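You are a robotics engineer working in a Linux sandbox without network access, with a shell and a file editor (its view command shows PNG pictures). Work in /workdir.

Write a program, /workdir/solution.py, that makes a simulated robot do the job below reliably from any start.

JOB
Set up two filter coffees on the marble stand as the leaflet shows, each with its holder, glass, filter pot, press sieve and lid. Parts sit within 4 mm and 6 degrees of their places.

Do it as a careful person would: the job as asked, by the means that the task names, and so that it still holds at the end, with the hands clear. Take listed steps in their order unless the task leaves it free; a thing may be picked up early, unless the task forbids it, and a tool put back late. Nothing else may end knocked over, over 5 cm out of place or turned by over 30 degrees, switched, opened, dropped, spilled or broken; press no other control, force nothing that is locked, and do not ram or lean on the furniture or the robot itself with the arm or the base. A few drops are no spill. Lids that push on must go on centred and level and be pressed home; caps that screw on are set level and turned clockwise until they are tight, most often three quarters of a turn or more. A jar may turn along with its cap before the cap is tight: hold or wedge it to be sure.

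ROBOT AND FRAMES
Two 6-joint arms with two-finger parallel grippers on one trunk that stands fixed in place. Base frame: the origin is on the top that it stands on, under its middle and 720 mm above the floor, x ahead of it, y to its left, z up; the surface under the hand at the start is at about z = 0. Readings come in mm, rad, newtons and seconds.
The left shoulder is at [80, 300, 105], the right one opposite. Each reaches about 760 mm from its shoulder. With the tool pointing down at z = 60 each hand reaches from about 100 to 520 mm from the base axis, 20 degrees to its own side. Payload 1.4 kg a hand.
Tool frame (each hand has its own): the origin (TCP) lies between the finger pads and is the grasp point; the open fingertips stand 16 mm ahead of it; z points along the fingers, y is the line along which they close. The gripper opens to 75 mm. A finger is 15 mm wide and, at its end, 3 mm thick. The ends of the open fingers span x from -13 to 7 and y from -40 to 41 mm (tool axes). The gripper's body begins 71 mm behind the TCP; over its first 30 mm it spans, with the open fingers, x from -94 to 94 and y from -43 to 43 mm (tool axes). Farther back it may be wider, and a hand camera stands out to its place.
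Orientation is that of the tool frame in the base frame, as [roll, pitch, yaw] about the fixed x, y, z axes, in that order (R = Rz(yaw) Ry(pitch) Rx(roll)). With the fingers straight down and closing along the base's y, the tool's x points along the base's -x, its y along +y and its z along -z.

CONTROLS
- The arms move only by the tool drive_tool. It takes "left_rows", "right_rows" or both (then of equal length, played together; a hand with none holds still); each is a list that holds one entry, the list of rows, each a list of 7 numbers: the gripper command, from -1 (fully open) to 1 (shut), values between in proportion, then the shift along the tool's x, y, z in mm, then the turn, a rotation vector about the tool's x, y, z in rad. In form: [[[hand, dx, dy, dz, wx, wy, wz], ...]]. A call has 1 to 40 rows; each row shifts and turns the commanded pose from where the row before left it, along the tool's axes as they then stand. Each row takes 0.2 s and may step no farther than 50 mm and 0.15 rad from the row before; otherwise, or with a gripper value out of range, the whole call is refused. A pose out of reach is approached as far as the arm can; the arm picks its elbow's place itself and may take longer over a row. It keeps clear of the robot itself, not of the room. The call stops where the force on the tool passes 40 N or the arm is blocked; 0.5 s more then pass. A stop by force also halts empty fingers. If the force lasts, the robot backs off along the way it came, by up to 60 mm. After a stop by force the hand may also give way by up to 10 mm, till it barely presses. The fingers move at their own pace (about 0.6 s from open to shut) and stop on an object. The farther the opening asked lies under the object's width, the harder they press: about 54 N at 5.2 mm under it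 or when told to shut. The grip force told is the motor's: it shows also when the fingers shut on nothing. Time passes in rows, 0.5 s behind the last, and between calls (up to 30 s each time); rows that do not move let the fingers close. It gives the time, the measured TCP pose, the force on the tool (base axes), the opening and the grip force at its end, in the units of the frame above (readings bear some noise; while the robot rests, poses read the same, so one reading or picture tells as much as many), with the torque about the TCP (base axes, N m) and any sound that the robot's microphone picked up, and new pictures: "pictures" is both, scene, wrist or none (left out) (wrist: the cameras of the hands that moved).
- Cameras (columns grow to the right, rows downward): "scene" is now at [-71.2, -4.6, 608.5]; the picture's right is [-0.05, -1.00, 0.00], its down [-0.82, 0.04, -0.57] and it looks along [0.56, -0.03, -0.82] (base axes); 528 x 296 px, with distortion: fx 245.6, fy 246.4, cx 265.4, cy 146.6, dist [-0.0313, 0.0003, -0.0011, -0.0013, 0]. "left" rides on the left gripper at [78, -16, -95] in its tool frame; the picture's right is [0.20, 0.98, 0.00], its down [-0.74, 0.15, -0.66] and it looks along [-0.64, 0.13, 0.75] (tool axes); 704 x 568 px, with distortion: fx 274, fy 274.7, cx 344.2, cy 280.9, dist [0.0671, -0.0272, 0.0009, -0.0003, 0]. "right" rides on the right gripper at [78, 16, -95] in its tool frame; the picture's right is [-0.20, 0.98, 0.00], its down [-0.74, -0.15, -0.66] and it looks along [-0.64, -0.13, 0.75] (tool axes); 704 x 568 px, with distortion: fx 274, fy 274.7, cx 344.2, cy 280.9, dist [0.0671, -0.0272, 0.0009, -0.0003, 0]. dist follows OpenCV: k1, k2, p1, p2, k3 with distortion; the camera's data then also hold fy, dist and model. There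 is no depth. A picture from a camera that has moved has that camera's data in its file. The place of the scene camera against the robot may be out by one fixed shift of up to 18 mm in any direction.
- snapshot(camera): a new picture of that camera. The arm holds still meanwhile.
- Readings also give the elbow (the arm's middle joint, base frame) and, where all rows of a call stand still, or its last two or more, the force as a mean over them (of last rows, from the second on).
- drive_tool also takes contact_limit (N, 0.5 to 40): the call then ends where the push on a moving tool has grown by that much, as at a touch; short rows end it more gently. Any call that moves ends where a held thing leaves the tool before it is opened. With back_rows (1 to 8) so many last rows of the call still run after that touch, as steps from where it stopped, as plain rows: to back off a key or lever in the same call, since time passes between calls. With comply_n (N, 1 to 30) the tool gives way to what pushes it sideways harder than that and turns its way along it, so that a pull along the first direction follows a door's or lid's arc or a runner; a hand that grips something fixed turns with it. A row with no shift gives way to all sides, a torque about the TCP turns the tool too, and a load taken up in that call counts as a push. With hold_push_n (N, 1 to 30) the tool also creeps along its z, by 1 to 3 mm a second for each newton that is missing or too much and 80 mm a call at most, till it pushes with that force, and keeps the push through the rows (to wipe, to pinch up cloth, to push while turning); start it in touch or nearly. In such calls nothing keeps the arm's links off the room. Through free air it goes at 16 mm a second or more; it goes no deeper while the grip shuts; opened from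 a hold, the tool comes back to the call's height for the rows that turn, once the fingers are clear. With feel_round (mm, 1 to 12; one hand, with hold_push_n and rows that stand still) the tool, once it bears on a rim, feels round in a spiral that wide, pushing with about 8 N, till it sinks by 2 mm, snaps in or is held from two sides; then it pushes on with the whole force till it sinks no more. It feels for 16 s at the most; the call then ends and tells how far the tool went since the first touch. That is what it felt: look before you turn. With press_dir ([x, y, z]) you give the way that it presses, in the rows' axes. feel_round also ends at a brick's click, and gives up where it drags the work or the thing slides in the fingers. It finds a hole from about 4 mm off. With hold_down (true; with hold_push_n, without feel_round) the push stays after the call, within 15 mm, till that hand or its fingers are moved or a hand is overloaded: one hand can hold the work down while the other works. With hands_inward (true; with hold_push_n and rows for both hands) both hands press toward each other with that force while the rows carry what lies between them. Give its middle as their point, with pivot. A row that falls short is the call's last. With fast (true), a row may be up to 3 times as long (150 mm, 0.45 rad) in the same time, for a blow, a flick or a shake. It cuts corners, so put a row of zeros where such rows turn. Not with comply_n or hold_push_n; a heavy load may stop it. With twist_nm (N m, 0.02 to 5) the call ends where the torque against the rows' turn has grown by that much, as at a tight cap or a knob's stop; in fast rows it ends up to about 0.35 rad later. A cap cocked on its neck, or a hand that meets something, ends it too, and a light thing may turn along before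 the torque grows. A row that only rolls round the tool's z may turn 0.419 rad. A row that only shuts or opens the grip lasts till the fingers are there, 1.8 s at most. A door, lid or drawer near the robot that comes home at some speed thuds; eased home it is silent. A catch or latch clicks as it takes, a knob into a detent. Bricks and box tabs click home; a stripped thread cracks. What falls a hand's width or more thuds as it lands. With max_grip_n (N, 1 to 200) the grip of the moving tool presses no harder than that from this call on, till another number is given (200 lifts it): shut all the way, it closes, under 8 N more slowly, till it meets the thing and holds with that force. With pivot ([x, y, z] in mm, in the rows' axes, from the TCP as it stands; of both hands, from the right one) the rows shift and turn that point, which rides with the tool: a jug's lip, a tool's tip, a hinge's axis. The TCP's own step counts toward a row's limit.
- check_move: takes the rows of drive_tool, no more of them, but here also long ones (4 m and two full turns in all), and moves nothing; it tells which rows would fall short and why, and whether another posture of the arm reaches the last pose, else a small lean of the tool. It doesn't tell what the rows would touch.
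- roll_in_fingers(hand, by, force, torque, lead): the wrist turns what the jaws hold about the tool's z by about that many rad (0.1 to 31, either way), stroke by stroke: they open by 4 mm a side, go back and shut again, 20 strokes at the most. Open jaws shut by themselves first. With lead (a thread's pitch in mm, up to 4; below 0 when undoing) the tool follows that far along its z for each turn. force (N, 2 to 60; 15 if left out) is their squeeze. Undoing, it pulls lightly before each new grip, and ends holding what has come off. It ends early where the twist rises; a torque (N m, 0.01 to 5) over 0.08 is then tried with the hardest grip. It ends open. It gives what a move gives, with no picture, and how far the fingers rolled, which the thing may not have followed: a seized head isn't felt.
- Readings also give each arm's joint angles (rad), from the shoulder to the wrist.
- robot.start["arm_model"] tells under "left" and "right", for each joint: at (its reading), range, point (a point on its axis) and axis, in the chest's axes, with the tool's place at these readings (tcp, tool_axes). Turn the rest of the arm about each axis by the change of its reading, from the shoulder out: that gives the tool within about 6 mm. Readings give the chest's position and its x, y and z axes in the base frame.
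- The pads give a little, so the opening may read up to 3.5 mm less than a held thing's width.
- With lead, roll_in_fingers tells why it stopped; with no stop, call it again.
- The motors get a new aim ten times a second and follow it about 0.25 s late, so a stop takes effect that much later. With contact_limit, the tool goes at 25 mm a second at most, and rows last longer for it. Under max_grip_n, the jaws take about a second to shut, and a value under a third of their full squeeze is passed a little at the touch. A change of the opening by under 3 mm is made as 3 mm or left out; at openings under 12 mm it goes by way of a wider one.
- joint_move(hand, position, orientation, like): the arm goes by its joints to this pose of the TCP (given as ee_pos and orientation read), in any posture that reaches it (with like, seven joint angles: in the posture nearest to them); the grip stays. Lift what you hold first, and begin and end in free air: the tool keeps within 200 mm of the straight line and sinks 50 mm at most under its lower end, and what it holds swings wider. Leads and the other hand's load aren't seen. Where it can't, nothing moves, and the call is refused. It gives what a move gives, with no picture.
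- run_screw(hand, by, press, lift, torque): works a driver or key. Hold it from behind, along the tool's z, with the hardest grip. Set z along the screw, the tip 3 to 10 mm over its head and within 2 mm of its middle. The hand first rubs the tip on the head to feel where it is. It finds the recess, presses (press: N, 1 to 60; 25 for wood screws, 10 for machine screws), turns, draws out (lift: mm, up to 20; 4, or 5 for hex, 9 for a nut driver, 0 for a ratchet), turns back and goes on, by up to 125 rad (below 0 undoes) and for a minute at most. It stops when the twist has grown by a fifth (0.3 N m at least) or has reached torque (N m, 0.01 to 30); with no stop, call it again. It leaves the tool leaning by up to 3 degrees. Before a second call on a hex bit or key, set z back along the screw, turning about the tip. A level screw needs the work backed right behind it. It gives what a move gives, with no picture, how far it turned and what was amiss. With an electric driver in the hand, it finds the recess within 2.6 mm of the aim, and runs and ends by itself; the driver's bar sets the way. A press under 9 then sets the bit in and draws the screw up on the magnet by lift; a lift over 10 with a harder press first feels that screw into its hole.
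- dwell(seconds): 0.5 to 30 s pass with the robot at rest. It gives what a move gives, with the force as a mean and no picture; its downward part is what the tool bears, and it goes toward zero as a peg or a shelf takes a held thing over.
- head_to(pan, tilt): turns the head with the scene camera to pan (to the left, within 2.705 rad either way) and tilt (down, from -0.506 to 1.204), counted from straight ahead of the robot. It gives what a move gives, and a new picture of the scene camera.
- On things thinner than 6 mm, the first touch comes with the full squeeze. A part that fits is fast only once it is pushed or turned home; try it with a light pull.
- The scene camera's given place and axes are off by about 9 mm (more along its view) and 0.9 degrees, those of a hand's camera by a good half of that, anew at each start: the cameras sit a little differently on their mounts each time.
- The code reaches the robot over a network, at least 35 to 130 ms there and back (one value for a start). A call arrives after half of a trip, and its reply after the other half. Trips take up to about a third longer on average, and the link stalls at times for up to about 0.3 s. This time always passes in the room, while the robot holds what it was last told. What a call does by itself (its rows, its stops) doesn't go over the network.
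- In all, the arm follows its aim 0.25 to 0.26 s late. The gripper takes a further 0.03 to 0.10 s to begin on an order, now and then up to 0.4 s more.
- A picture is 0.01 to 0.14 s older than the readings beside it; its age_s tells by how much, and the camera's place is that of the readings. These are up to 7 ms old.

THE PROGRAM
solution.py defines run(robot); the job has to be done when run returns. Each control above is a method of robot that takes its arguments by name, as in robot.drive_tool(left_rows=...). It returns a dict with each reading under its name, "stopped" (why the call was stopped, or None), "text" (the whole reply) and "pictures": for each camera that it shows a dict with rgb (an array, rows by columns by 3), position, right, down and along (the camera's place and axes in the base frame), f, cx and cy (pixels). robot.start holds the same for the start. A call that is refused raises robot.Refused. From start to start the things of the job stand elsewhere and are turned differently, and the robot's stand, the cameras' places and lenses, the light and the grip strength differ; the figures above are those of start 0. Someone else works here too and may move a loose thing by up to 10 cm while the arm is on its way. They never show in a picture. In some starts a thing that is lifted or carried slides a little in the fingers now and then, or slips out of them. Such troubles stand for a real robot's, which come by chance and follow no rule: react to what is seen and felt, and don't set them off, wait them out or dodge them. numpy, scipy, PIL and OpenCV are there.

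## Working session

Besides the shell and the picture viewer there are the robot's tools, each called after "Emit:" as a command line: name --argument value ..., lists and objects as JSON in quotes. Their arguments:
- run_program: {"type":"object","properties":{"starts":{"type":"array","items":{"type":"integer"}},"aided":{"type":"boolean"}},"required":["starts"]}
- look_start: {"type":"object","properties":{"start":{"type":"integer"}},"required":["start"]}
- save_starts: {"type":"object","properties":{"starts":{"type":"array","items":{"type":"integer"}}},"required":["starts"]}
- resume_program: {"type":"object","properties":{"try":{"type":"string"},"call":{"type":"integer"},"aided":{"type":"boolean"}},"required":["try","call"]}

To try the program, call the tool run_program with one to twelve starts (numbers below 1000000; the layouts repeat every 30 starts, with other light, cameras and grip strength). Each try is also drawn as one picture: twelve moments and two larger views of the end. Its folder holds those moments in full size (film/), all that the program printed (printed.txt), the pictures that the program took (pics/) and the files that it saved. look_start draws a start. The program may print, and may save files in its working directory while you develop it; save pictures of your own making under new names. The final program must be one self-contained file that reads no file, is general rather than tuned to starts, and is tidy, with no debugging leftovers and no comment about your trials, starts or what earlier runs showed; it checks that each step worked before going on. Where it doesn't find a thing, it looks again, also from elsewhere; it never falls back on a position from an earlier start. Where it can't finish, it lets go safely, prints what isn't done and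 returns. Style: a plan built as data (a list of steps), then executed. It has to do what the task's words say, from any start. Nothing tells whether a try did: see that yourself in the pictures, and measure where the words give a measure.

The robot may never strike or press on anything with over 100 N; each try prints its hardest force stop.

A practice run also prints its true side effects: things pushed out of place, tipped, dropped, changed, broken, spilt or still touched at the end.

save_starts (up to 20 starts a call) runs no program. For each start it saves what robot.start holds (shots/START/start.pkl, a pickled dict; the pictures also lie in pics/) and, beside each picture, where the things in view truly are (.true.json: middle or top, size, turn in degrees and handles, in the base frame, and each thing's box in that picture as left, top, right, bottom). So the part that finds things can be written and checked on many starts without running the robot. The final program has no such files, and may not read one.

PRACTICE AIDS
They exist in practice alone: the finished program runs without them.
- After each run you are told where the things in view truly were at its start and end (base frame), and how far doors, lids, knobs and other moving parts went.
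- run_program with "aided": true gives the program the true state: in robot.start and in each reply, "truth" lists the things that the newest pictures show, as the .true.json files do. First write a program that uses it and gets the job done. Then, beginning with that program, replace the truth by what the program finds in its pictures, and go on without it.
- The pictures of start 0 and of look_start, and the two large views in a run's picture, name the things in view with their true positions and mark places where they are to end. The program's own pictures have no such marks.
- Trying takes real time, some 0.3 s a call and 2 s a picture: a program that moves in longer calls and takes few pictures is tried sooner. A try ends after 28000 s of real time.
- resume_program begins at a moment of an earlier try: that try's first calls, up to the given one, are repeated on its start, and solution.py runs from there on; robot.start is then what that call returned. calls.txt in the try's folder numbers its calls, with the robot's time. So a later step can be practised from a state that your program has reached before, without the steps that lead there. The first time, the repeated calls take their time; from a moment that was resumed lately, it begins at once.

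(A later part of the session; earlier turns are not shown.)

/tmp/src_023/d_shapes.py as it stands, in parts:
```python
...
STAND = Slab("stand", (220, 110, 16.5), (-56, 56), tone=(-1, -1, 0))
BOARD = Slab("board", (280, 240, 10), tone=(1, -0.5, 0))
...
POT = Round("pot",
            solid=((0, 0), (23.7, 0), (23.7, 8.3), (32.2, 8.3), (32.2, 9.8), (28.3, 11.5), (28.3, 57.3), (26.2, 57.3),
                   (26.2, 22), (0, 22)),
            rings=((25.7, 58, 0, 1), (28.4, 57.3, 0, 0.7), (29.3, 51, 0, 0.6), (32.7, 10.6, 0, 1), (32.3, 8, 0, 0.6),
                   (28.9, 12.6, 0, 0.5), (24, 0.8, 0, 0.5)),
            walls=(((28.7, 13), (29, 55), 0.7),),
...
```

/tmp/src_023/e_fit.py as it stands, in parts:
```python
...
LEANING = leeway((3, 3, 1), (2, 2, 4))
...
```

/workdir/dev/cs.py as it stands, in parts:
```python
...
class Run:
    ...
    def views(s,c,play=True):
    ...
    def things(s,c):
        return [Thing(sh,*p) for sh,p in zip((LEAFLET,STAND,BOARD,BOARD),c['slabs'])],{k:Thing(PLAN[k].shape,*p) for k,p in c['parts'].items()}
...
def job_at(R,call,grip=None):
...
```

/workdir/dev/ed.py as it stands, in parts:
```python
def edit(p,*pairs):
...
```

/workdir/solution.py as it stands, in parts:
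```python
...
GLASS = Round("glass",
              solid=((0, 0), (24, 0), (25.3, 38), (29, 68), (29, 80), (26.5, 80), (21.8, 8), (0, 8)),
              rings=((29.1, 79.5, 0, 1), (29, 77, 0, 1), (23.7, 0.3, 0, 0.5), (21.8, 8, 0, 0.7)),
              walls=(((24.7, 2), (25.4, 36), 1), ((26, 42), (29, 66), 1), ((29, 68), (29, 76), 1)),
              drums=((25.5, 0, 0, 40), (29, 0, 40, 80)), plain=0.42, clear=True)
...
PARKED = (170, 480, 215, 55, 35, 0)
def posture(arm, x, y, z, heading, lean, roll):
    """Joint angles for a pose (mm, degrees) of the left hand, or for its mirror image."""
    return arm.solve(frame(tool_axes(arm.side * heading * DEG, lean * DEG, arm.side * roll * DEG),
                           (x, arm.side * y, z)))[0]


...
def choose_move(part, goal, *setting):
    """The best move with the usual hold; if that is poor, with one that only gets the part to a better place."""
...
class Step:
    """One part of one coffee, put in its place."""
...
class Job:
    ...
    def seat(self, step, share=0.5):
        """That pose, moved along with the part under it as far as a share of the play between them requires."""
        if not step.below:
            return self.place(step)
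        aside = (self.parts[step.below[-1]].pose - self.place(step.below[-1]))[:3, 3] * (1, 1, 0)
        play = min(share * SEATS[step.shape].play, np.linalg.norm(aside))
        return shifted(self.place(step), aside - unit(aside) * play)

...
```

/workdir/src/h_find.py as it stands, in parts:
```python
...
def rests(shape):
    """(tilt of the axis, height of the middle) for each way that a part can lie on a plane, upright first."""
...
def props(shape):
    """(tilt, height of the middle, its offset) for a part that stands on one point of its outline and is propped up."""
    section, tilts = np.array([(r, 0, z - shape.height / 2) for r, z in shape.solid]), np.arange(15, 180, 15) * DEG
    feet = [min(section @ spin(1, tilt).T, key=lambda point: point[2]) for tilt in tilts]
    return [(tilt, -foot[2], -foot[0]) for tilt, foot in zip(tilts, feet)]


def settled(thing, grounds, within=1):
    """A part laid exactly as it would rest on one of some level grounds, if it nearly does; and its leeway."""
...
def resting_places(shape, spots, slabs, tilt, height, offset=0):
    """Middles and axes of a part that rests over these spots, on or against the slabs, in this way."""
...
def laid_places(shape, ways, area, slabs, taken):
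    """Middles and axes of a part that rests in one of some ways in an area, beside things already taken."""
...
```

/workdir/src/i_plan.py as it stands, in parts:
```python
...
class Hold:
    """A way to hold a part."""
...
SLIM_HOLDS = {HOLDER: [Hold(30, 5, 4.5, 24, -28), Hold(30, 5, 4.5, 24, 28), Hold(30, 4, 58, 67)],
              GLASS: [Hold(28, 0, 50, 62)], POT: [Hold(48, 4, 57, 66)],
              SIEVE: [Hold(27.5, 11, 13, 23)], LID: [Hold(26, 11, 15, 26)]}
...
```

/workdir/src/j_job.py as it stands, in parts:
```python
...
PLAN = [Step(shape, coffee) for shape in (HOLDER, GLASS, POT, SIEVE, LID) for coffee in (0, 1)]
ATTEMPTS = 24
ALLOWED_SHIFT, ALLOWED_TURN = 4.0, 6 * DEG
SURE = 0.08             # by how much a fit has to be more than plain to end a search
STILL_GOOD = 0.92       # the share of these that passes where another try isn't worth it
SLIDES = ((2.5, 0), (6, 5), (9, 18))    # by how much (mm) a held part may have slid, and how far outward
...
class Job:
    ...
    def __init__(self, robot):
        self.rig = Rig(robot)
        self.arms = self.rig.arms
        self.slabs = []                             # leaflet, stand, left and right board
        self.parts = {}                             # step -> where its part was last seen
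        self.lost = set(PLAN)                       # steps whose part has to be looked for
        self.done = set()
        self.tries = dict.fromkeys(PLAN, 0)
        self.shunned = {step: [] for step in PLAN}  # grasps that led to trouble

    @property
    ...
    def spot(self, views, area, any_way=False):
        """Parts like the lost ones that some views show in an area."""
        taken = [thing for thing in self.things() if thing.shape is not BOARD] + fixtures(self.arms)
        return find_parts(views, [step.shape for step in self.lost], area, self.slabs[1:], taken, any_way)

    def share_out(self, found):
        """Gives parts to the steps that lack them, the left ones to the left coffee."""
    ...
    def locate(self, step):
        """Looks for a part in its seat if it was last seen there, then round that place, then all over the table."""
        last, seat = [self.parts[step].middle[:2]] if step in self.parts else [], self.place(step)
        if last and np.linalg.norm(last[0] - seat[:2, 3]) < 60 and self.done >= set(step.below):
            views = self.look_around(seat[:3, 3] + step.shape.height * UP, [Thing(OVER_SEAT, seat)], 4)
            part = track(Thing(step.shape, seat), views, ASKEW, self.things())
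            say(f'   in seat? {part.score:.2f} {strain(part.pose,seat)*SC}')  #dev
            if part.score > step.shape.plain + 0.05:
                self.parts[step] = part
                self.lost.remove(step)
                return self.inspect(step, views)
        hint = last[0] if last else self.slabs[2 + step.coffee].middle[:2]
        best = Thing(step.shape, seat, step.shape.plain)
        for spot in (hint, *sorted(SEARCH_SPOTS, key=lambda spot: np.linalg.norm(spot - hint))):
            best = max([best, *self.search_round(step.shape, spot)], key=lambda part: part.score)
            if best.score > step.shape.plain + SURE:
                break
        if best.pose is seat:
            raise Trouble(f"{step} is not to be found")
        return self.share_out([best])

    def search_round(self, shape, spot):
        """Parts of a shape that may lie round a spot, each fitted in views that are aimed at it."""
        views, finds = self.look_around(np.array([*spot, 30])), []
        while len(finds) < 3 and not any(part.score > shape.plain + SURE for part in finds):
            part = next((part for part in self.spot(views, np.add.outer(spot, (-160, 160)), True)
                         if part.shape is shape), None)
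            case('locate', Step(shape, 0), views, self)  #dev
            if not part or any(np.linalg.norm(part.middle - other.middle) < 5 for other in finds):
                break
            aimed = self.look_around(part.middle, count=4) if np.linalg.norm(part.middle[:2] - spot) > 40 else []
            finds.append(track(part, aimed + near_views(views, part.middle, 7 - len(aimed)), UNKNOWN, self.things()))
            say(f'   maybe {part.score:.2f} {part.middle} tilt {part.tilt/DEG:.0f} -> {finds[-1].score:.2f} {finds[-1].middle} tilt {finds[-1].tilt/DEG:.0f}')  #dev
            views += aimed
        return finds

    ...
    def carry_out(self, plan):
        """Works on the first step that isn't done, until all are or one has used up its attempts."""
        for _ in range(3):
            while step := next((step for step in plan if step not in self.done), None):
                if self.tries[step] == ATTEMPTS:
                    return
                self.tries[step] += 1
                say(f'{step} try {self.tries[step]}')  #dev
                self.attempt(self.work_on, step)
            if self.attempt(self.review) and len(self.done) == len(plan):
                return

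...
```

```bash
cd /workdir; cat src/h_find.py; cat dev/chk.py; nproc
```

```text
# ---------------------------------------------------------------- finding things

AREA = ((80, 640), (-660, 660))
LEAFLET_LEAN = 63 * DEG
VIEW_PLAY = 0.2 * DEG


def area_grid(pitch, area=AREA):
    return np.stack(np.meshgrid(*(np.arange(*ends, pitch) for ends in area), indexing="ij"), -1).astype(float)


def ground_gradients(views, height, tone, pitch):
    """The gradient (x, y, 2) of a mix of the tones over a level plane, averaged over the views."""
    grid = area_grid(pitch)
    points = np.concatenate([grid, np.full(grid.shape[:2] + (1,), height)], -1)
    total, weights = 0.0, 0.1
    for view in views:
        distance = np.linalg.norm(points - view.pose[:3, 3], axis=-1)
        seen = distance < 600
        seen[seen] = view.shows(points[seen])
        weight = ndimage.binary_erosion(seen, iterations=3) * np.minimum(1, (330 / distance) ** 3)
        mix = sample(cv2.GaussianBlur(view.tones @ np.float32(tone), (0, 0), 1.0), view.project(points))
        gradient = np.stack(np.gradient(cv2.GaussianBlur(mix, (0, 0), 0.8)), -1)
        gradient /= np.sqrt(1 + dot(gradient, gradient)[..., None] / 0.15 ** 2)
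        total, weights = total + weight[..., None] * gradient, weights + weight
    return (total / weights[..., None]).astype(np.float32)


def find_outlines(views, slab, yaws, count=1, taken=(), corners=None, pitch=4.0):
    """Poses of a slab's level outline, clear of things already taken, inside which its tone rises most."""
    gradients, grid = ground_gradients(views, slab.height, slab.tone, pitch), area_grid(pitch)
    corners = corners or slab.corners(0)[[0, 1, 2, 3, 0]]
    room = thing_gap(taken, np.concatenate([grid, np.broadcast_to((5, 0), grid.shape)], -1)[..., None, :])
    gradients[room < 8] = 0
    sides = [spaced(a, b, pitch / 2) for a, b in zip(corners, corners[1:])]
    points, inward = np.vstack([s[0] for s in sides]), np.cross(UP, np.vstack([s[1] for s in sides]))
    distances = np.linalg.norm(points, axis=1)
    half, fits, poses = int(distances.max() / pitch) + 2, [], []
    for yaw in yaws:
        kernel = np.zeros((2 * half + 1, 2 * half + 1, 2), np.float32)
        cells = np.round(points @ spin(2, yaw).T / pitch).astype(int) + half
        np.add.at(kernel, (cells[:, 0], cells[:, 1]), (inward @ spin(2, yaw).T)[:, :2])
        fits.append(sum(cv2.filter2D(gradients[..., axis], -1, kernel[..., axis], borderType=cv2.BORDER_CONSTANT)
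                        for axis in (0, 1)))
    fits = np.array(fits) * (room > 0.7 * distances.min())
    for _ in range(count):
        k, i, j = np.unravel_index(fits.argmax(), fits.shape)
        poses.append(frame(spin(2, yaws[k]), [*grid[i, j], 0]))
        fits[:, np.linalg.norm(grid - grid[i, j], axis=-1) < 1.9 * distances.min()] = 0
    return poses


def find_slabs(views):
    """The leaflet, the stand and the two boards: all paler or darker than the table, and less warm."""
    half = LEAFLET.size[1] / 2
    foot, = find_outlines(views, LEAFLET, np.arange(-30, 31) * DEG, corners=[(0, half, 0), (0, -half, 0)])
    slabs = [Thing(LEAFLET, foot @ frame(spin(1, -LEAFLET_LEAN)) @ frame(origin=(LEAFLET.size[0] / 2, 0, 0)))]
    for shape, count in ((STAND, 1), (BOARD, 2)):
        poses = find_outlines(views, shape, np.arange(0, 180, 2) * DEG, count, slabs)
        slabs += [Thing(shape, pose) for pose in sorted(poses, key=lambda pose: -pose[1, 3])]
    return slabs


@lru_cache(None)
def templates(shape, count=48):
    """Points and directions of a part's edges as seen from its x side, for each 10 degrees off its axis."""
    out = []
    for angle in (np.arange(18) + 0.5) * 10 * DEG:
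        eye = 280 * spin(1, angle)[:, 2] + shape.height / 2 * UP
        points, along, weight = replace(shape, wire=()).edges(eye, 1.5)
        weight = weight * ~hides_own(shape, eye, points)
        chosen = np.searchsorted(np.cumsum(weight), (np.arange(count) + 0.5) / count * weight.sum())
        out.append(np.vstack([points[chosen] - shape.height / 2 * UP, along[chosen]]).T.astype(np.float32))
    return out


def template_fits(shape, view, middles, axes):
    """For a part with each of these middles and axes: its weighted agreement with a view, and that weight."""
    towards, fits = view.pose[:3, 3] - middles, np.zeros((len(middles), 2), np.float32)
    distance = np.linalg.norm(towards, axis=1)
    near = np.flatnonzero(distance < 520)
    near = near[view.shows(middles[near], 20)]
    bins = (np.arccos(np.clip(dot(unit(towards[near]), axes[near]), -0.999, 1)) / (10 * DEG)).astype(int)
    height, width = view.rgb.shape[:2]
    for k in np.unique(bins):
        own = near[bins == k]
        side = unit(np.cross(axes[own], towards[own]))
        turned = view.pose[:3, :3].T @ np.stack([np.cross(side, axes[own]), side, axes[own]], -1)
        local = (turned.astype(np.float32).reshape(-1, 3) @ templates(shape)[k]).reshape(len(own), 3, 2, -1)
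        points = local[:, :, 0] - (towards[own] @ view.pose[:3, :3]).astype(np.float32)[..., None]
        flat = points[:, :2] / points[:, 2:]
        way = local[:, :2, 1] - flat * local[:, 2:, 1]
        direction = (np.arctan2(way[:, 1], way[:, 0]) * (8 / np.pi) + 8.5).astype(np.int32) & 7
        r2 = flat[:, 0] ** 2 + flat[:, 1] ** 2
        gain = 1 + r2 * (float(view.dist[0]) + r2 * float(view.dist[1]))
        column, row = ((flat[:, i] * gain * float(view.focal[i]) + float(view.centre[i] + 0.5))
                       .clip(0, size - 1).astype(np.int32) for i, size in enumerate((width, height)))
        fits[own, 1] = np.minimum(1, (300 / distance[own]) ** 3)
        fits[own, 0] = fits[own, 1] * view.edge_maps.take((direction * height + row) * width + column).mean(1) / 127
    return fits


def rough_scores(shape, views, middles, axes):
    """How well a part with each of these middles and axes agrees with the views."""
    sums = sum((in_blocks(partial(template_fits, shape, view), 7000, middles, axes) for view in views),
               np.tile((0, 0.6), (len(middles), 1)))
    return sums[:, 0] / sums[:, 1]


@lru_cache(None)
def rests(shape):
    """(tilt of the axis, height of the middle) for each way that a part can lie on a plane, upright first."""
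    section = np.array([(side * r, z - shape.height / 2) for r, z in shape.solid for side in (-1, 1)])
    hull, out = ConvexHull(section), []
    for (a, b), (nr, nz, offset) in zip(section[hull.simplices], hull.equations):
        if nr > -1e-6 and (a @ (nz, -nr)) * (b @ (nz, -nr)) < 0:
            out.append((np.arctan2(abs(nr), -nz), -offset))
    return sorted(out)


def props(shape):
    """(tilt, height of the middle, its offset) for a part that stands on one point of its outline and is propped up."""
    section, tilts = np.array([(r, 0, z - shape.height / 2) for r, z in shape.solid]), np.arange(15, 180, 15) * DEG
    feet = [min(section @ spin(1, tilt).T, key=lambda point: point[2]) for tilt in tilts]
    return [(tilt, -foot[2], -foot[0]) for tilt, foot in zip(tilts, feet)]


def settled(thing, grounds, within=1):
    """A part laid exactly as it would rest on one of some level grounds, if it nearly does; and its leeway."""
    axis = thing.pose[:3, 2]
    off, tilt, height = min((max(abs(thing.tilt - tilt) / (4.5 * DEG), abs(thing.middle[2] - ground - height) / 3.5),
                             tilt, ground + height) for tilt, height in rests(thing.shape) for ground in grounds)
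    if off > within:
        return thing, LEANING
    wanted = np.cos(tilt) * UP + np.sin(tilt) * unit(axis * (1, 1, 0))
    origin = np.array([*thing.middle[:2], height]) - wanted * thing.shape.height / 2
    return Thing(thing.shape, frame(swing(axis, wanted) @ thing.pose[:3, :3], origin), thing.score), RESTING


def resting_places(shape, spots, slabs, tilt, height, offset=0):
    """Middles and axes of a part that rests over these spots, on or against the slabs, in this way."""
    spots = np.column_stack([spots, np.zeros(len(spots))])
    ground, edge, outward = np.zeros(len(spots)), np.full(len(spots), 999.0), np.zeros(spots.shape)
    for slab in slabs:
        local = carry(inverse(slab.pose), spots)[:, :2]
        beyond = np.abs(local) - np.array(slab.shape.size[:2]) / 2
        away = np.where(beyond.max(1, keepdims=True) > 0, beyond.clip(0), beyond == beyond.max(1, keepdims=True))
        nearer = beyond.max(1) < edge
        edge[nearer] = beyond.max(1)[nearer]
        outward[nearer] = (unit(away * np.sign(local)) @ slab.pose[:3, :2].T)[nearer]
        ground[beyond.max(1) < 3] = slab.shape.height
    level = spots + (ground + height)[:, None] * UP
    if 0.1 < tilt < 3:
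        headings = spin(2, np.arange(0, 360, 15) * DEG)
        return ((level[:, None] + offset * headings[..., 0]).reshape(-1, 3),
                np.tile(headings @ spin(1, tilt)[:, 2], (len(level), 1)))
    middles, axes = [level], [np.tile(UP, (len(level), 1))]
    rim = (edge > -12) & (edge < shape.radius + 8)
    for lean in np.array([5, 11, 17, 23]) * DEG:
        middles.append(spots[rim] + (0.9 * shape.radius * np.sin(lean) + height * np.cos(lean)) * UP)
        axes.append(np.cos(lean) * UP + np.sin(lean) * outward[rim])
    return np.vstack(middles), np.vstack(axes) * np.cos(tilt)


def near_views(views, point, count=7):
    """The nearest views that show a point."""
    showing = [view for view in views if view.shows(point[None], 10)[0]]
    return sorted(showing, key=lambda view: np.linalg.norm(view.pose[:3, 3] - point))[:count]


def bare(thing):
    """A part without its handle and slots."""
    return Thing(replace(thing.shape, wire=()), thing.pose) if thing.shape.wire else thing


def with_handle(shape, pose, views, others):
    """The pose of a part turned about its axis till the slots, and then the handle, fit the views."""
    def evidence(turned, beyond):
        seen = [(view, visible_edges(view, shape, turned, others, 3)) for view in views]
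        seen = [(view, [values[edges[0][:, 0] > beyond] for values in edges]) for view, edges in seen]
        terms = [edge_terms(view, turned, edges, 1)[2:] for view, edges in seen if len(edges[0])]
        return sum(found - 0.35 * total for found, total in terms)

    pose = max(pose @ frame(spin(2, np.arange(-10, 10, 2) * DEG)), key=lambda turned: evidence(turned, -np.inf))
    poses = pose @ frame(spin(2, SLOT_ANGLES))
    return poses[np.argmax([evidence(turned, shape.radius + 2.5) for turned in poses] + 6 * (SLOT_ANGLES == 0))]


def room_at(spots, things, height):
    """The distance from things at a height over some spots."""
    return thing_gap(things, np.column_stack([spots, np.broadcast_to((height, 0), spots.shape)])[:, None])


def laid_places(shape, ways, area, slabs, taken):
    """Middles and axes of a part that rests in one of some ways in an area, beside things already taken."""
    places = []
    for tilt, height in ways:
        spots = area_grid(6 if 0.1 < tilt < 3 else 4, area).reshape(-1, 2)
        places.append(np.float32(resting_places(shape, spots[room_at(spots, taken, 20) > 14], slabs, tilt, height)))
    return np.concatenate(places, 1)


def fallen_places(shape, views, area, slabs, taken):
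    """Middles and axes of a part that may have come to rest anyhow, most of them where the views suggest it."""
    others = [thing for thing in taken if thing not in slabs]
    spots = area_grid(7, area).reshape(-1, 2)
    spots = spots[(np.abs(room_at(spots, [*slabs, *others], 3) - 20) < 25) & (room_at(spots, others, 20) > 0)]
    middles, axes = np.concatenate([laid_places(shape, rests(shape), area, slabs, others),
                                    *(np.float32(resting_places(shape, spots, slabs, *way)) for way in props(shape))], 1)
    best = np.argsort(-rough_scores(shape, views, middles, axes))[:1000]
    draws = np.random.default_rng(0).normal(size=(2, 40, len(best), 3)) * np.linspace(0, 1.3, 40)[:, None, None]
    return (middles[best] + 2 * draws[0]).reshape(-1, 3), unit(axes[best] + 0.08 * draws[1]).reshape(-1, 3)


def search(shape, views, places, taken, count):
    """The likeliest of some places of a part, each fitted to the views."""
    middles, axes = places
    scores, found = rough_scores(shape, views, middles, axes), []
    while len(found) < count and scores.max(initial=-1) > -1:
        best = scores.argmax()
        pose = frame(swing(UP, axes[best] + (1e-9, 0, 0)), middles[best]) @ frame(origin=-shape.height / 2 * UP)
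        fitted = refine(bare(Thing(shape, pose)), near_views(views, middles[best]), (2.5, 1.5, 1), UNKNOWN, taken)
        found.append(Thing(shape, fitted.pose, fitted.score))
        scores[np.linalg.norm(middles - middles[best], axis=1) < 22] = -1
    return found


def overlap(a, b):
    return np.linalg.norm((a.middle - b.middle)[:2]) < 0.8 * (a.shape.radius + b.shape.radius)


def find_parts(views, wanted, area, slabs, taken, any_way=False):
    """Parts of the wanted shapes, as many as are listed of each, that the views show in an area.

    The glasses come after the plainer parts, which might pass for them; what they hide comes last."""
    found = []

    def lacking(shape):
        return wanted.count(shape) > [thing.shape for thing in found].count(shape)

    for shapes, count in (((HOLDER, POT, SIEVE, LID), 6), ((GLASS,), 8), (PARTS, 20)):
        likely, there = [], [*taken, *found]
        for shape in filter(lacking, shapes):
            places = (fallen_places(shape, views, area, slabs, there) if any_way
                      else laid_places(shape, rests(shape)[:1 + shape.clear], area, slabs, there))
            likely += search(shape, views, places, there, count)
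        for thing in sorted(likely, key=lambda thing: -thing.score):
            plain = thing.score > thing.shape.plain and thing_gap(taken, np.array([[*thing.middle, 3]])) > 0
            if plain and lacking(thing.shape) and not any(overlap(thing, other) for other in found):
                found.append(thing)
    for thing in found:
        if thing.shape.wire:
            near, others = near_views(views, thing.middle), [*taken, *(t for t in found if t is not thing)]
            thing.pose = with_handle(thing.shape, thing.pose, near, others)
            thing.pose = refine(thing, near, (1.3, 1), LEANING, others).pose
    return found


def track(thing, views, give, others):
    """A part fitted anew, within a few times its leeway from its last pose; a handle may be anywhere round it."""
    draws = np.random.default_rng(0).normal(size=(20000, 6)) * np.linspace(0.7, 2.5, 20000)[:, None]
    steps = draws @ give.T
    poses = frame(turn(steps[:, 3:]) @ thing.pose[:3, :3], thing.pose[:3, 3] + steps[:, :3])
    middles = carry(poses, thing.shape.height / 2 * UP[None])[:, 0]
    scores = rough_scores(thing.shape, views, middles, poses[:, :3, 2]) - 0.001 * dot(draws, draws)
    starts = [thing.pose]
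    for _ in range(2):
        best = scores.argmax()
        starts.append(frame(swing(thing.pose[:3, 2], poses[best, :3, 2]) @ thing.pose[:3, :3], poses[best, :3, 3]))
        scores[np.linalg.norm(middles - middles[best], axis=1) < 3] = -1
    fits = [refine(bare(thing), views, (3, 2, 1.3, 1), give, others, start) for start in starts]
    strays = [np.sum(np.linalg.solve(give, strain(fit.pose, thing.pose)) ** 2) for fit in fits]
    best = fits[np.argmax([fit.score - 0.002 * stray for fit, stray in zip(fits, strays)])]
    if not thing.shape.wire:
        return best
    turned = inverse(best.pose) @ with_handle(thing.shape, best.pose, views, others)
    return refine(Thing(thing.shape, thing.pose @ turned), views, (1.5, 1), give, others, best.pose @ turned)


def register(view, point, things, others, reach=10):
    """Turns a view by the few pixels that lay the edges of some things near a point on the picture's."""
    seen = [(thing.pose, visible_edges(view, thing.shape, thing.pose, [t for t in others if t is not thing]))
            for thing in things]
    world = np.vstack([carry(pose, edges[0]) for pose, edges in seen] + [point])
    along = np.vstack([edges[1] @ pose[:3, :3].T for pose, edges in seen] + [UP])
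    weight = np.concatenate([edges[2] for _, edges in seen] + [[0]]) / (1 + dot(world - point, world - point) / 90 ** 2)
    pixels, normals = edge_normals(view, world, along)
    gain = np.stack([(view.project(world + 0.1 * axis) - pixels) * 10 for axis in np.eye(3)], -1)
    slopes = view.arm.camera_slopes(view.arm.true_joints(view.motors))[:, :6]
    flow = -gain @ (slopes[:3] + np.cross(slopes[3:].T, (world - view.pose[:3, 3])[:, None]).swapaxes(1, 2))
    shifts = area_grid(1, [(-reach, reach + 1)] * 2).reshape(-1, 2)
    plays = shifts @ np.linalg.pinv(flow[-1]).T
    moved = (pixels[..., None] + flow @ plays.T + 0.5).clip(0, np.array(view.rgb.shape[1::-1])[:, None] - 1).astype(int)
    direction = (np.arctan2(-normals[:, 0], normals[:, 1]) * (8 / np.pi) + 8.5).astype(int) & 7
    fit = weight @ view.edge_maps[direction[:, None], moved[:, 1], moved[:, 0]] / (127 * weight.sum() + 1e3)
    view.play = view.play + plays[np.argmax(fit - 0.0004 * dot(shifts, shifts))]
    view.update()


def measure(part, give, bases, views, others):
    """A part fitted anew against the stand and the parts under it, which are fitted anew with it."""
    if bases:
        for view in views:
            register(view, part.middle, bases, [part, *others])
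        align(views, (2, 1.5), bases, [STACKED] * len(bases), play=VIEW_PLAY, others=[part])
    part = track(part, views, give, others)
    align(views, (2, 1.5, 1.2, 1, 1, 1), [part, *bases], [give] + [STACKED] * len(bases), play=VIEW_PLAY,
          others=[thing for thing in others if thing not in bases])
    return part
# lines: start | stand x y yaw | (holder x y z yaw, glass xyz, pot xyz, lid xyz) twice
import sys,numpy as np
for line in sys.stdin:
    v=[float(x) for x in line.replace('|',' ').split()]
    if not v: continue
    s,c,yaw=int(v[0]),np.array(v[1:3]),v[3];u=np.array([np.cos(np.radians(yaw)),np.sin(np.radians(yaw))]);D=[];A=[];sides=[]
    for k in (4,17):
        w=v[k:k+13];side=np.sign((np.array(w[:2])-c)@u);sides.append(side)
        A.append(abs((w[3]-yaw-180*(side<0)+180)%360-180))
        for p,r,z in ((w[:3],65.8,32),(w[4:7],56,52),(w[7:10],56,113),(w[10:13],56,151)):
            D.append(np.linalg.norm(np.array(p)-[*(c+side*r*u),z]))
    print(s,'worst shift %.1f mm, worst handle turn %.0f deg'%(max(D),max(A)),'OK' if max(D)<4 and max(A)<6 and sum(sides)==0 else 'FAIL')
2
```

```bash
cd /workdir; grep -n "plain" src/d_shapes.py src/e_fit.py src/f_room.py; grep -n "def is_seen" -A8 src/*.py; grep -n "^RESTING\|^LEANING\|^UNKNOWN\|^ASKEW" src/*.py; grep -n "^HOLDER\|^GLASS\|^POT\|^SIEVE\|^LID" -A3 src/d_shapes.py; cat dev/ed.py; grep -h "maybe" runs/026_start*/printed.txt | awk '{print}' | tail -70
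```

```text
src/d_shapes.py:46:    plain: float            # the fit score from which it counts as seen
src/d_shapes.py:121:    plain = 0.55
src/d_shapes.py:170:               drums=((29.8, 0, 0, 11), (29.8, 27, 11, 36)), plain=0.5,
src/d_shapes.py:176:              drums=((25.5, 0, 0, 40), (29, 0, 40, 80)), plain=0.42, clear=True)
src/d_shapes.py:183:            drums=((24.5, 0, 0, 22), (32.5, 0, 7, 11), (29, 25.7, 11, 58)), plain=0.52)
src/d_shapes.py:189:              drums=((24.5, 0, 0, 4), (6.5, 0, 4, 34)), plain=0.5)
src/d_shapes.py:195:            drums=((24.5, 0, 0, 7), (30, 0, 7, 11), (7.5, 0, 11, 32)), plain=0.52)
src/e_fit.py:18:        """Whether its fit shows it plainly, or faintly but just where it was expected."""
src/e_fit.py:19:        return self.score > self.shape.plain - 0.12 * (np.linalg.norm(self.middle - expected.middle) < 4)
src/e_fit.py:17:    def is_seen(self, expected):
src/e_fit.py-18-        """Whether its fit shows it plainly, or faintly but just where it was expected."""
src/e_fit.py-19-        return self.score > self.shape.plain - 0.12 * (np.linalg.norm(self.middle - expected.middle) < 4)
src/e_fit.py-20-
src/e_fit.py-21-
src/e_fit.py-22-def leeway(shifts, turns, axes=np.eye(3), lever=np.zeros(3)):
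src/e_fit.py-23-    """Six likely errors of a pose, as columns: shifts (mm) along some axes, and turns (degrees) about them.
src/e_fit.py-24-
src/e_fit.py-25-    The lever leads from the middle of the turns to the origin of the pose."""
src/e_fit.py:30:UNKNOWN = leeway((3, 3, 2.5), (6, 6, 6))
src/e_fit.py:31:LEANING = leeway((3, 3, 1), (2, 2, 4))
src/e_fit.py:32:ASKEW = leeway((5, 5, 4), (9, 9, 4))
src/e_fit.py:33:RESTING = leeway((3, 3, 0.5), (0.4, 0.4, 4))
166:HOLDER = Round("holder",
167-               solid=((0, 0), (28.5, 0), (29.1, 4), (29.1, 34.8), (27.2, 34.8), (27.2, 4), (0, 4)),
168-               rings=((28.3, 34.3, 1.7, 1), (30, 4.8, 0, 0.7), (29.2, 0.6, 0, 0.7)),
169-               walls=(((29.4, 5), (29.8, 33), 0.7),),
--
172:GLASS = Round("glass",
173-              solid=((0, 0), (24, 0), (25.3, 38), (29, 68), (29, 80), (26.5, 80), (21.8, 8), (0, 8)),
174-              rings=((29.1, 79.5, 0, 1), (29, 77, 0, 1), (23.7, 0.3, 0, 0.5), (21.8, 8, 0, 0.7)),
175-              walls=(((24.7, 2), (25.4, 36), 1), ((26, 42), (29, 66), 1), ((29, 68), (29, 76), 1)),
--
177:POT = Round("pot",
178-            solid=((0, 0), (23.7, 0), (23.7, 8.3), (32.2, 8.3), (32.2, 9.8), (28.3, 11.5), (28.3, 57.3), (26.2, 57.3),
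179-                   (26.2, 22), (0, 22)),
180-            rings=((25.7, 58, 0, 1), (28.4, 57.3, 0, 0.7), (29.3, 51, 0, 0.6), (32.7, 10.6, 0, 1), (32.3, 8, 0, 0.6),
--
184:SIEVE = Round("sieve",
185-              solid=((0, 0), (23.9, 0), (24.3, 3.4), (2.4, 3.4), (2.4, 20.5), (6.3, 20.5), (6.3, 32.5),
186-                     (5.4, 33.6), (0, 33.6)),
187-              rings=((24.8, 3.9, 0, 1), (23.9, 0.1, 0, 0.6), (6.2, 34.1, 0, 1), (7.1, 33.3, 0, 0.7), (6.8, 20.8, 0, 1)),
--
190:LID = Round("lid",
191-            solid=((0, 7), (21.5, 7), (21.5, 0), (23.7, 0), (23.7, 7.5), (29.5, 7.5), (29.5, 8.7), (6.3, 15.5),
192-                   (7, 30.5), (5.3, 31.6), (0, 31.6)),
193-            rings=((30.1, 9.4, 0, 1), (5.8, 32.3, 0, 1), (6.4, 16.9, 0, 1), (24.2, 0.8, 0, 0.6)),
def edit(p,*pairs):
    p='/workdir/'+p;s=open(p).read()
    for a,b in pairs:
        if isinstance(a,tuple):
            i=s.index(a[0]);j=s.index(a[1],i) if a[1] else len(s);s=s[:i]+b+s[j:]
        else:
            assert s.count(a)==1,(p,a,s.count(a));s=s.replace(a,b)
    open(p,'w').write(s)
```

```bash
cd /workdir; cp -r src /tmp/src_026; cat > /tmp/e.py <<'EOF'
exec(open('/workdir/dev/ed.py').read())
edit('src/i_plan.py',("GLASS: [Hold(28, 0, 50, 62)], POT","GLASS: [Hold(28, 0, 50, 62), Hold(60, 9, 56, 67)], POT"))
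edit('src/j_job.py',
("ATTEMPTS = 24\n","ATTEMPTS = 24\nVAIN_SEARCHES = 3       # so often the whole table is searched in vain before giving up\n"),
("STILL_GOOD = 0.92 ","PROPPED = 0.1           # how much better a fit has to be that shows a part propped up on something\nSTILL_GOOD = 0.92 "),
("        self.tries = dict.fromkeys(PLAN, 0)\n","        self.tries = dict.fromkeys(PLAN, 0)\n        self.vain_searches = 0\n"),
("        if best.pose is seat:\n","        if best.pose is seat:\n            self.vain_searches += 1\n"),
("            views += aimed\n","            finds[-1].score -= PROPPED * (settled(finds[-1], (0, BOARD.height, STAND.height), 2)[1] is LEANING)\n            views += aimed\n"),
("                if self.tries[step] == ATTEMPTS:\n","                if self.tries[step] == ATTEMPTS or self.vain_searches == VAIN_SEARCHES:\n"),
('"""Works on the first step that isn\'t done, until all are or one has used up its attempts."""','"""Works on the first step that isn\'t done, until all are or the attempts or searches are used up."""'),
)
EOF
python /tmp/e.py; python dev/final.py; ls runs/026_start44 runs/026_start33; grep -h "maybe" runs/026_start*/*.txt | cut -c1-150 | tail -80
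```

```text
2131 lines; long: [(1303, 121)]
unused: ['_', '__init__', '__str__', 'run']
undefined: []
words: ['open']
runs/026_start33:
calls.txt
cases.pkl
film
film.png
log.pkl
notes.txt
pics
printed.txt
solution.py

runs/026_start44:
calls.txt
cases.pkl
film
film.png
log.pkl
notes.txt
pics
printed.txt
solution.py
[899]    maybe 0.52 [541.61 -95.34  48.47] tilt 146 -> 0.36 [542.18 -94.87  49.64] tilt 143
[914]    maybe 0.46 [348.71 144.88  43.52] tilt 23 -> 0.37 [349.31 145.29  43.15] tilt 24
[920]    maybe 0.42 [323.78   5.05  63.95] tilt 142 -> 0.40 [323.42   4.13  63.73] tilt 141
[935]    maybe 0.51 [545.28 117.46  44.32] tilt 144 -> 0.35 [547.65 116.16  43.34] tilt 145
[942]    maybe 0.43 [517.19 397.67  47.03] tilt 163 -> 0.40 [517.89 397.14  47.07] tilt 162
[954]    maybe 0.45 [ 247.96 -174.63   54.68] tilt 169 -> 0.42 [ 247.98 -177.39   54.13] tilt 171
[966]    maybe 0.52 [ 520.12 -342.01   41.08] tilt 20 -> 0.33 [ 521.24 -343.93   41.46] tilt 18
[979]    maybe 0.43 [269.82 179.27  58.42] tilt 173 -> 0.46 [272.29 179.71  57.93] tilt 176
[986]    maybe 0.44 [357.52 402.6   55.11] tilt 158 -> 0.32 [356.62 402.83  58.65] tilt 152
[996]    maybe 0.51 [  29.03 -435.79   36.37] tilt 62 -> 0.30 [  25.8  -435.65   35.09] tilt 64
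[998]    maybe 0.46 [  22.03 -448.     31.86] tilt 68 -> 0.34 [  22.95 -447.03   31.35] tilt 67
[1013]    maybe 0.45 [507.93 342.35  49.65] tilt 145 -> 0.36 [505.25 342.65  51.24] tilt 141
[1021]    maybe 0.44 [270.6  387.84  53.58] tilt 15 -> 0.24 [271.84 387.62  53.52] tilt 16
[1029]    maybe 0.42 [519.74 386.27  47.16] tilt 161 -> 0.42 [519.84 385.81  46.48] tilt 159
[1062]    maybe 0.45 [273.26   4.39  44.25] tilt 92 -> 0.26 [272.07   2.08  45.3 ] tilt 92
[1062]    maybe 0.47 [269.66 180.6   57.86] tilt 176 -> 0.47 [269.84 181.34  57.74] tilt 177
[1077]    maybe 0.58 [359.15 139.11  43.19] tilt 26 -> 0.46 [360.6  140.22  41.81] tilt 28
[1092]    maybe 0.47 [545.08 119.58  43.28] tilt 149 -> 0.34 [544.94 118.39  48.91] tilt 136
[1099]    maybe 0.46 [519.63 385.65  48.38] tilt 162 -> 0.43 [519.88 385.51  46.9 ] tilt 160
[1114]    maybe 0.43 [355.81 148.68  48.53] tilt 26 -> 0.36 [359.44 147.7   47.02] tilt 27
[1128]    maybe 0.60 [543.4  149.05  46.67] tilt 142 -> 0.39 [545.21 150.29  45.75] tilt 141
[1134]    maybe 0.47 [547.17  29.96  45.49] tilt 139 -> 0.31 [547.96  30.6   45.51] tilt 139
[1140]    maybe 0.51 [303.88 166.16  49.17] tilt 140 -> 0.33 [304.89 167.42  48.68] tilt 142
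[1164]    maybe 0.46 [528.73 359.5   49.17] tilt 23 -> 0.34 [528.65 359.62  49.38] tilt 24
[1173]    maybe 0.47 [  99.4  -152.34   45.94] tilt 136 -> 0.38 [  97.87 -152.89   46.62] tilt 133
[1180]    maybe 0.45 [ 313.73 -406.58   48.27] tilt 18 -> 0.27 [ 314.39 -405.39   48.53] tilt 17
[1187]    maybe 0.43 [ 247.69 -173.83   56.31] tilt 169 -> 0.38 [ 248.57 -177.57   55.04] tilt 172
[1201]    maybe 0.52 [ 545.36 -121.29   44.88] tilt 147 -> 0.32 [ 548.35 -121.55   48.41] tilt 141
[1207]    maybe 0.50 [ 271.53 -128.67   46.12] tilt 26 -> 0.22 [ 274.95 -126.38   45.59] tilt 26
[1219]    maybe 0.55 [  28.59 -438.09   38.02] tilt 64 -> 0.30 [  28.08 -438.68   37.56] tilt 64
[1224]    maybe 0.44 [  99.52 -342.     47.12] tilt 130 -> 0.40 [  99.48 -338.23   47.62] tilt 130
[1237]    maybe 0.44 [ 503.97 -386.     47.55] tilt 20 -> 0.30 [ 504.02 -385.2    47.31] tilt 20
[1259]    maybe 0.44 [265.24 181.43  57.82] tilt 173 -> 0.48 [267.52 180.92  57.92] tilt 176
[1273]    maybe 0.59 [360.44 123.47  43.37] tilt 26 -> 0.42 [360.4  127.3   43.33] tilt 26
[1276]    maybe 0.46 [109.2  364.7   45.26] tilt 155 -> 0.40 [110.29 364.49  45.67] tilt 154
[1282]    maybe 0.44 [355.91 139.17  44.61] tilt 27 -> 0.32 [356.11 140.38  48.04] tilt 26
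[1298]    maybe 0.47 [520.56 383.62  45.96] tilt 160 -> 0.42 [520.5  384.07  45.26] tilt 159
[1313]    maybe 0.43 [355.88 149.06  47.89] tilt 26 -> 0.45 [361.92 145.49  48.96] tilt 28
[1327]    maybe 0.58 [542.47 129.18  47.46] tilt 142 -> 0.35 [544.06 127.89  49.99] tilt 134
[1333]    maybe 0.48 [304.99 159.93  53.52] tilt 138 -> 0.30 [308.53 163.77  51.98] tilt 142
[1339]    maybe 0.43 [546.82  99.95  48.6 ] tilt 132 -> 0.48 [548.44  98.15  46.45] tilt 135
[1362]    maybe 0.45 [490.92 336.72  57.36] tilt 153 -> 0.39 [489.53 339.78  58.51] tilt 152
[1369]    maybe 0.42 [519.79 388.69  48.12] tilt 163 -> 0.42 [520.54 388.    46.98] tilt 161
[1382]    maybe 0.50 [ 316.26 -411.87   46.11] tilt 18 -> 0.27 [ 317.72 -407.43   47.65] tilt 17
[1385]    maybe 0.47 [  97.43 -150.38   44.55] tilt 136 -> 0.33 [  97.08 -151.07   45.62] tilt 134
[1399]    maybe 0.43 [ 546.7  -129.13   45.97] tilt 150 -> 0.32 [ 548.4  -126.51   46.67] tilt 144
[1405]    maybe 0.44 [ 269.4  -122.11   48.32] tilt 140 -> 0.25 [ 272.23 -128.31   52.76] tilt 136
[1415]    maybe 0.52 [  18.06 -448.75   29.44] tilt 67 -> 0.44 [  18.35 -448.6    29.37] tilt 66
[44]    maybe 0.79 [177.63  20.78  29.5 ] tilt 1 -> 0.78 [177.65  20.75  29.5 ] tilt 1
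[96]    maybe 0.76 [ 304.06 -425.24   29.12] tilt 1 -> 0.76 [ 304.06 -425.25   29.11] tilt 1
[149]    maybe 0.70 [399.46  72.15  51.61] tilt 0 -> 0.70 [399.49  72.17  51.61] tilt 0
[205]    maybe 0.64 [ 334.23 -213.52   28.26] tilt 86 -> 0.71 [ 334.27 -213.53   28.  ] tilt 86
[214]    maybe 0.70 [ 334.56 -213.3    28.1 ] tilt 86 -> 0.70 [ 334.55 -213.3    28.07] tilt 86
[223]    maybe 0.73 [ 334.21 -213.34   28.21] tilt 86 -> 0.73 [ 334.21 -213.33   28.13] tilt 86
[232]    maybe 0.70 [ 334.58 -213.35   28.25] tilt 86 -> 0.70 [ 334.58 -213.33   28.18] tilt 86
[241]    maybe 0.71 [ 334.33 -213.52   28.3 ] tilt 86 -> 0.71 [ 334.32 -213.51   28.22] tilt 86
[249]    maybe 0.71 [ 334.15 -213.43   28.24] tilt 86 -> 0.72 [ 334.13 -213.42   28.17] tilt 86
[258]    maybe 0.72 [ 334.2  -213.52   28.23] tilt 86 -> 0.72 [ 334.19 -213.51   28.17] tilt 86
[44]    maybe 0.73 [296.39 178.22  29.54] tilt 1 -> 0.72 [296.38 178.22  29.54] tilt 1
[134]    maybe 0.83 [ 220.86 -265.16   26.68] tilt 18 -> 0.81 [ 220.86 -265.18   26.67] tilt 18
[189]    maybe 0.66 [237.43  13.39  33.38] tilt 88 -> 0.66 [236.95  13.23  33.81] tilt 87
[270]    maybe 0.48 [ 391.4  -431.28   38.56] tilt 86 -> 0.48 [ 391.36 -431.19   38.74] tilt 87
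[281]    maybe 0.49 [ 393.87 -430.87   36.89] tilt 84 -> 0.48 [ 392.75 -431.09   37.89] tilt 86
[296]    maybe 0.57 [ 522.33 -109.7    44.72] tilt 143 -> 0.40 [ 525.13 -109.61   42.86] tilt 143
[302]    maybe 0.46 [316.39 -83.31  45.56] tilt 114 -> 0.31 [318.58 -85.42  53.3 ] tilt 104
[308]    maybe 0.46 [ 455.61 -387.46   33.58] tilt 74 -> 0.46 [ 454.92 -387.61   32.26] tilt 72
[329]    maybe 0.49 [ 283.82 -143.22   64.41] tilt 133 -> 0.35 [ 284.13 -144.37   63.92] tilt 133
[335]    maybe 0.44 [ 352.1  -272.18   56.92] tilt 149 -> 0.32 [ 351.9 -273.7   57.1] tilt 147
[355]    maybe 0.52 [68.03 -4.68 45.26] tilt 122 -> 0.27 [67.54 -5.82 44.67] tilt 121
[368]    maybe 0.54 [303.96 105.59  55.44] tilt 41 -> 0.16 [305.42 104.64  57.24] tilt 39
[381]    maybe 0.42 [67.34 93.61 39.06] tilt 5 -> 0.18 [64.59 93.3  39.12] tilt 2
[392]    maybe 0.47 [331.67 595.03  25.92] tilt 92 -> 0.40 [331.84 594.95  25.63] tilt 93
[404]    maybe 0.45 [270.   581.08  26.7 ] tilt 81 -> 0.38 [270.38 582.11  26.65] tilt 80
[490]    maybe 0.87 [297.76  -8.98  30.05] tilt 2 -> 0.92 [297.6   -9.24  29.88] tilt 3
[534]    maybe 0.89 [ 330.32 -258.55   35.07] tilt 19 -> 0.89 [ 330.32 -258.56   35.06] tilt 19
[581]    maybe 0.80 [313.35  80.41  28.27] tilt 1 -> 0.80 [313.33  80.42  28.3 ] tilt 1
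[641]    maybe 0.65 [ 292.74 -317.87   24.88] tilt 122 -> 0.65 [ 292.7  -317.84   25.04] tilt 122
[679]    maybe 0.72 [ 381.07 -480.86   27.31] tilt 0 -> 0.72 [ 381.07 -480.85   27.32] tilt 0
[736]    maybe 0.89 [247.22  70.96  26.54] tilt 1 -> 0.89 [247.2   70.97  26.55] tilt 1
[782]    maybe 0.80 [ 272.68 -423.75   26.28] tilt 1 -> 0.80 [ 272.71 -423.78   26.28] tilt 1
```

```bash
cd /workdir; cat > /tmp/e.py <<'EOF'
exec(open('/workdir/dev/ed.py').read())
edit('src/h_find.py',
("""    middles, axes = np.concatenate([laid_places(shape, rests(shape), area, slabs, others),
                                    *(np.float32(resting_places(shape, spots, slabs, *way)) for way in props(shape))], 1)
""","""    propped = [np.float32(resting_places(shape, spots, slabs, *way)) for way in props(shape)]
    middles, axes = np.concatenate([laid_places(shape, rests(shape), area, slabs, others), *propped], 1)
"""))
EOF
python /tmp/e.py; python dev/final.py; cp solution.py /tmp/final_027.py; md5sum solution.py; grep -n "open" solution.py | grep -v opening | head; OMP_NUM_THREADS=1 python -c "import solution; print('ok')"
cat > /tmp/t.py <<'EOF'
exec(open('/workdir/dev/cs.py').read())
def say(*a): print(*a)
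R=Run('026_start49');J=job_at(R,210);st=Step(GLASS,1);J.lost=set()
c=[c for c in R.C if c['kind']=='locate'][-1];V=R.views(c);J.lost={st};p,=J.spot(V,((250,420),(-300,-150)),True)
print(p.score,p.middle,settled(p,(0,BOARD.height,STAND.height),2)[1] is LEANING)
J.share_out([p])
for a in J.arms: a.motors=posture(a,*PARKED)
m=choose_move(p,J.seat(st),J.things(st),J.arms,[]);print(m.worth,m.hold)
EOF
OMP_NUM_THREADS=1 timeout 150 python /tmp/t.py
```

```text
2131 lines; long: []
unused: ['_', '__init__', '__str__', 'run']
undefined: []
words: ['open']
47e50772240ef54d76eed22a1f39f794  solution.py
755:    """Finds how a camera sits on its gripper, from the outline of the open fingers in the mean of its views."""
ok
0.722594322330546 [ 334.18 -213.53   28.18] False
found the right coffee's glass 0.72 [ 334.18 -213.53   28.18] tilt 86
   plan 0.00 left lean -180 tilt 86 direct
   plan 0.00 left lean -180 tilt 86 direct
   plan 0.30 right lean -80 tilt 86 stopover [ 180.66 -599.9    24.19] [-0.02  1.    0.07]
0.29958613316501803 Hold(height=60, depth=9, width=56, opening=67, aside=0.0)
```

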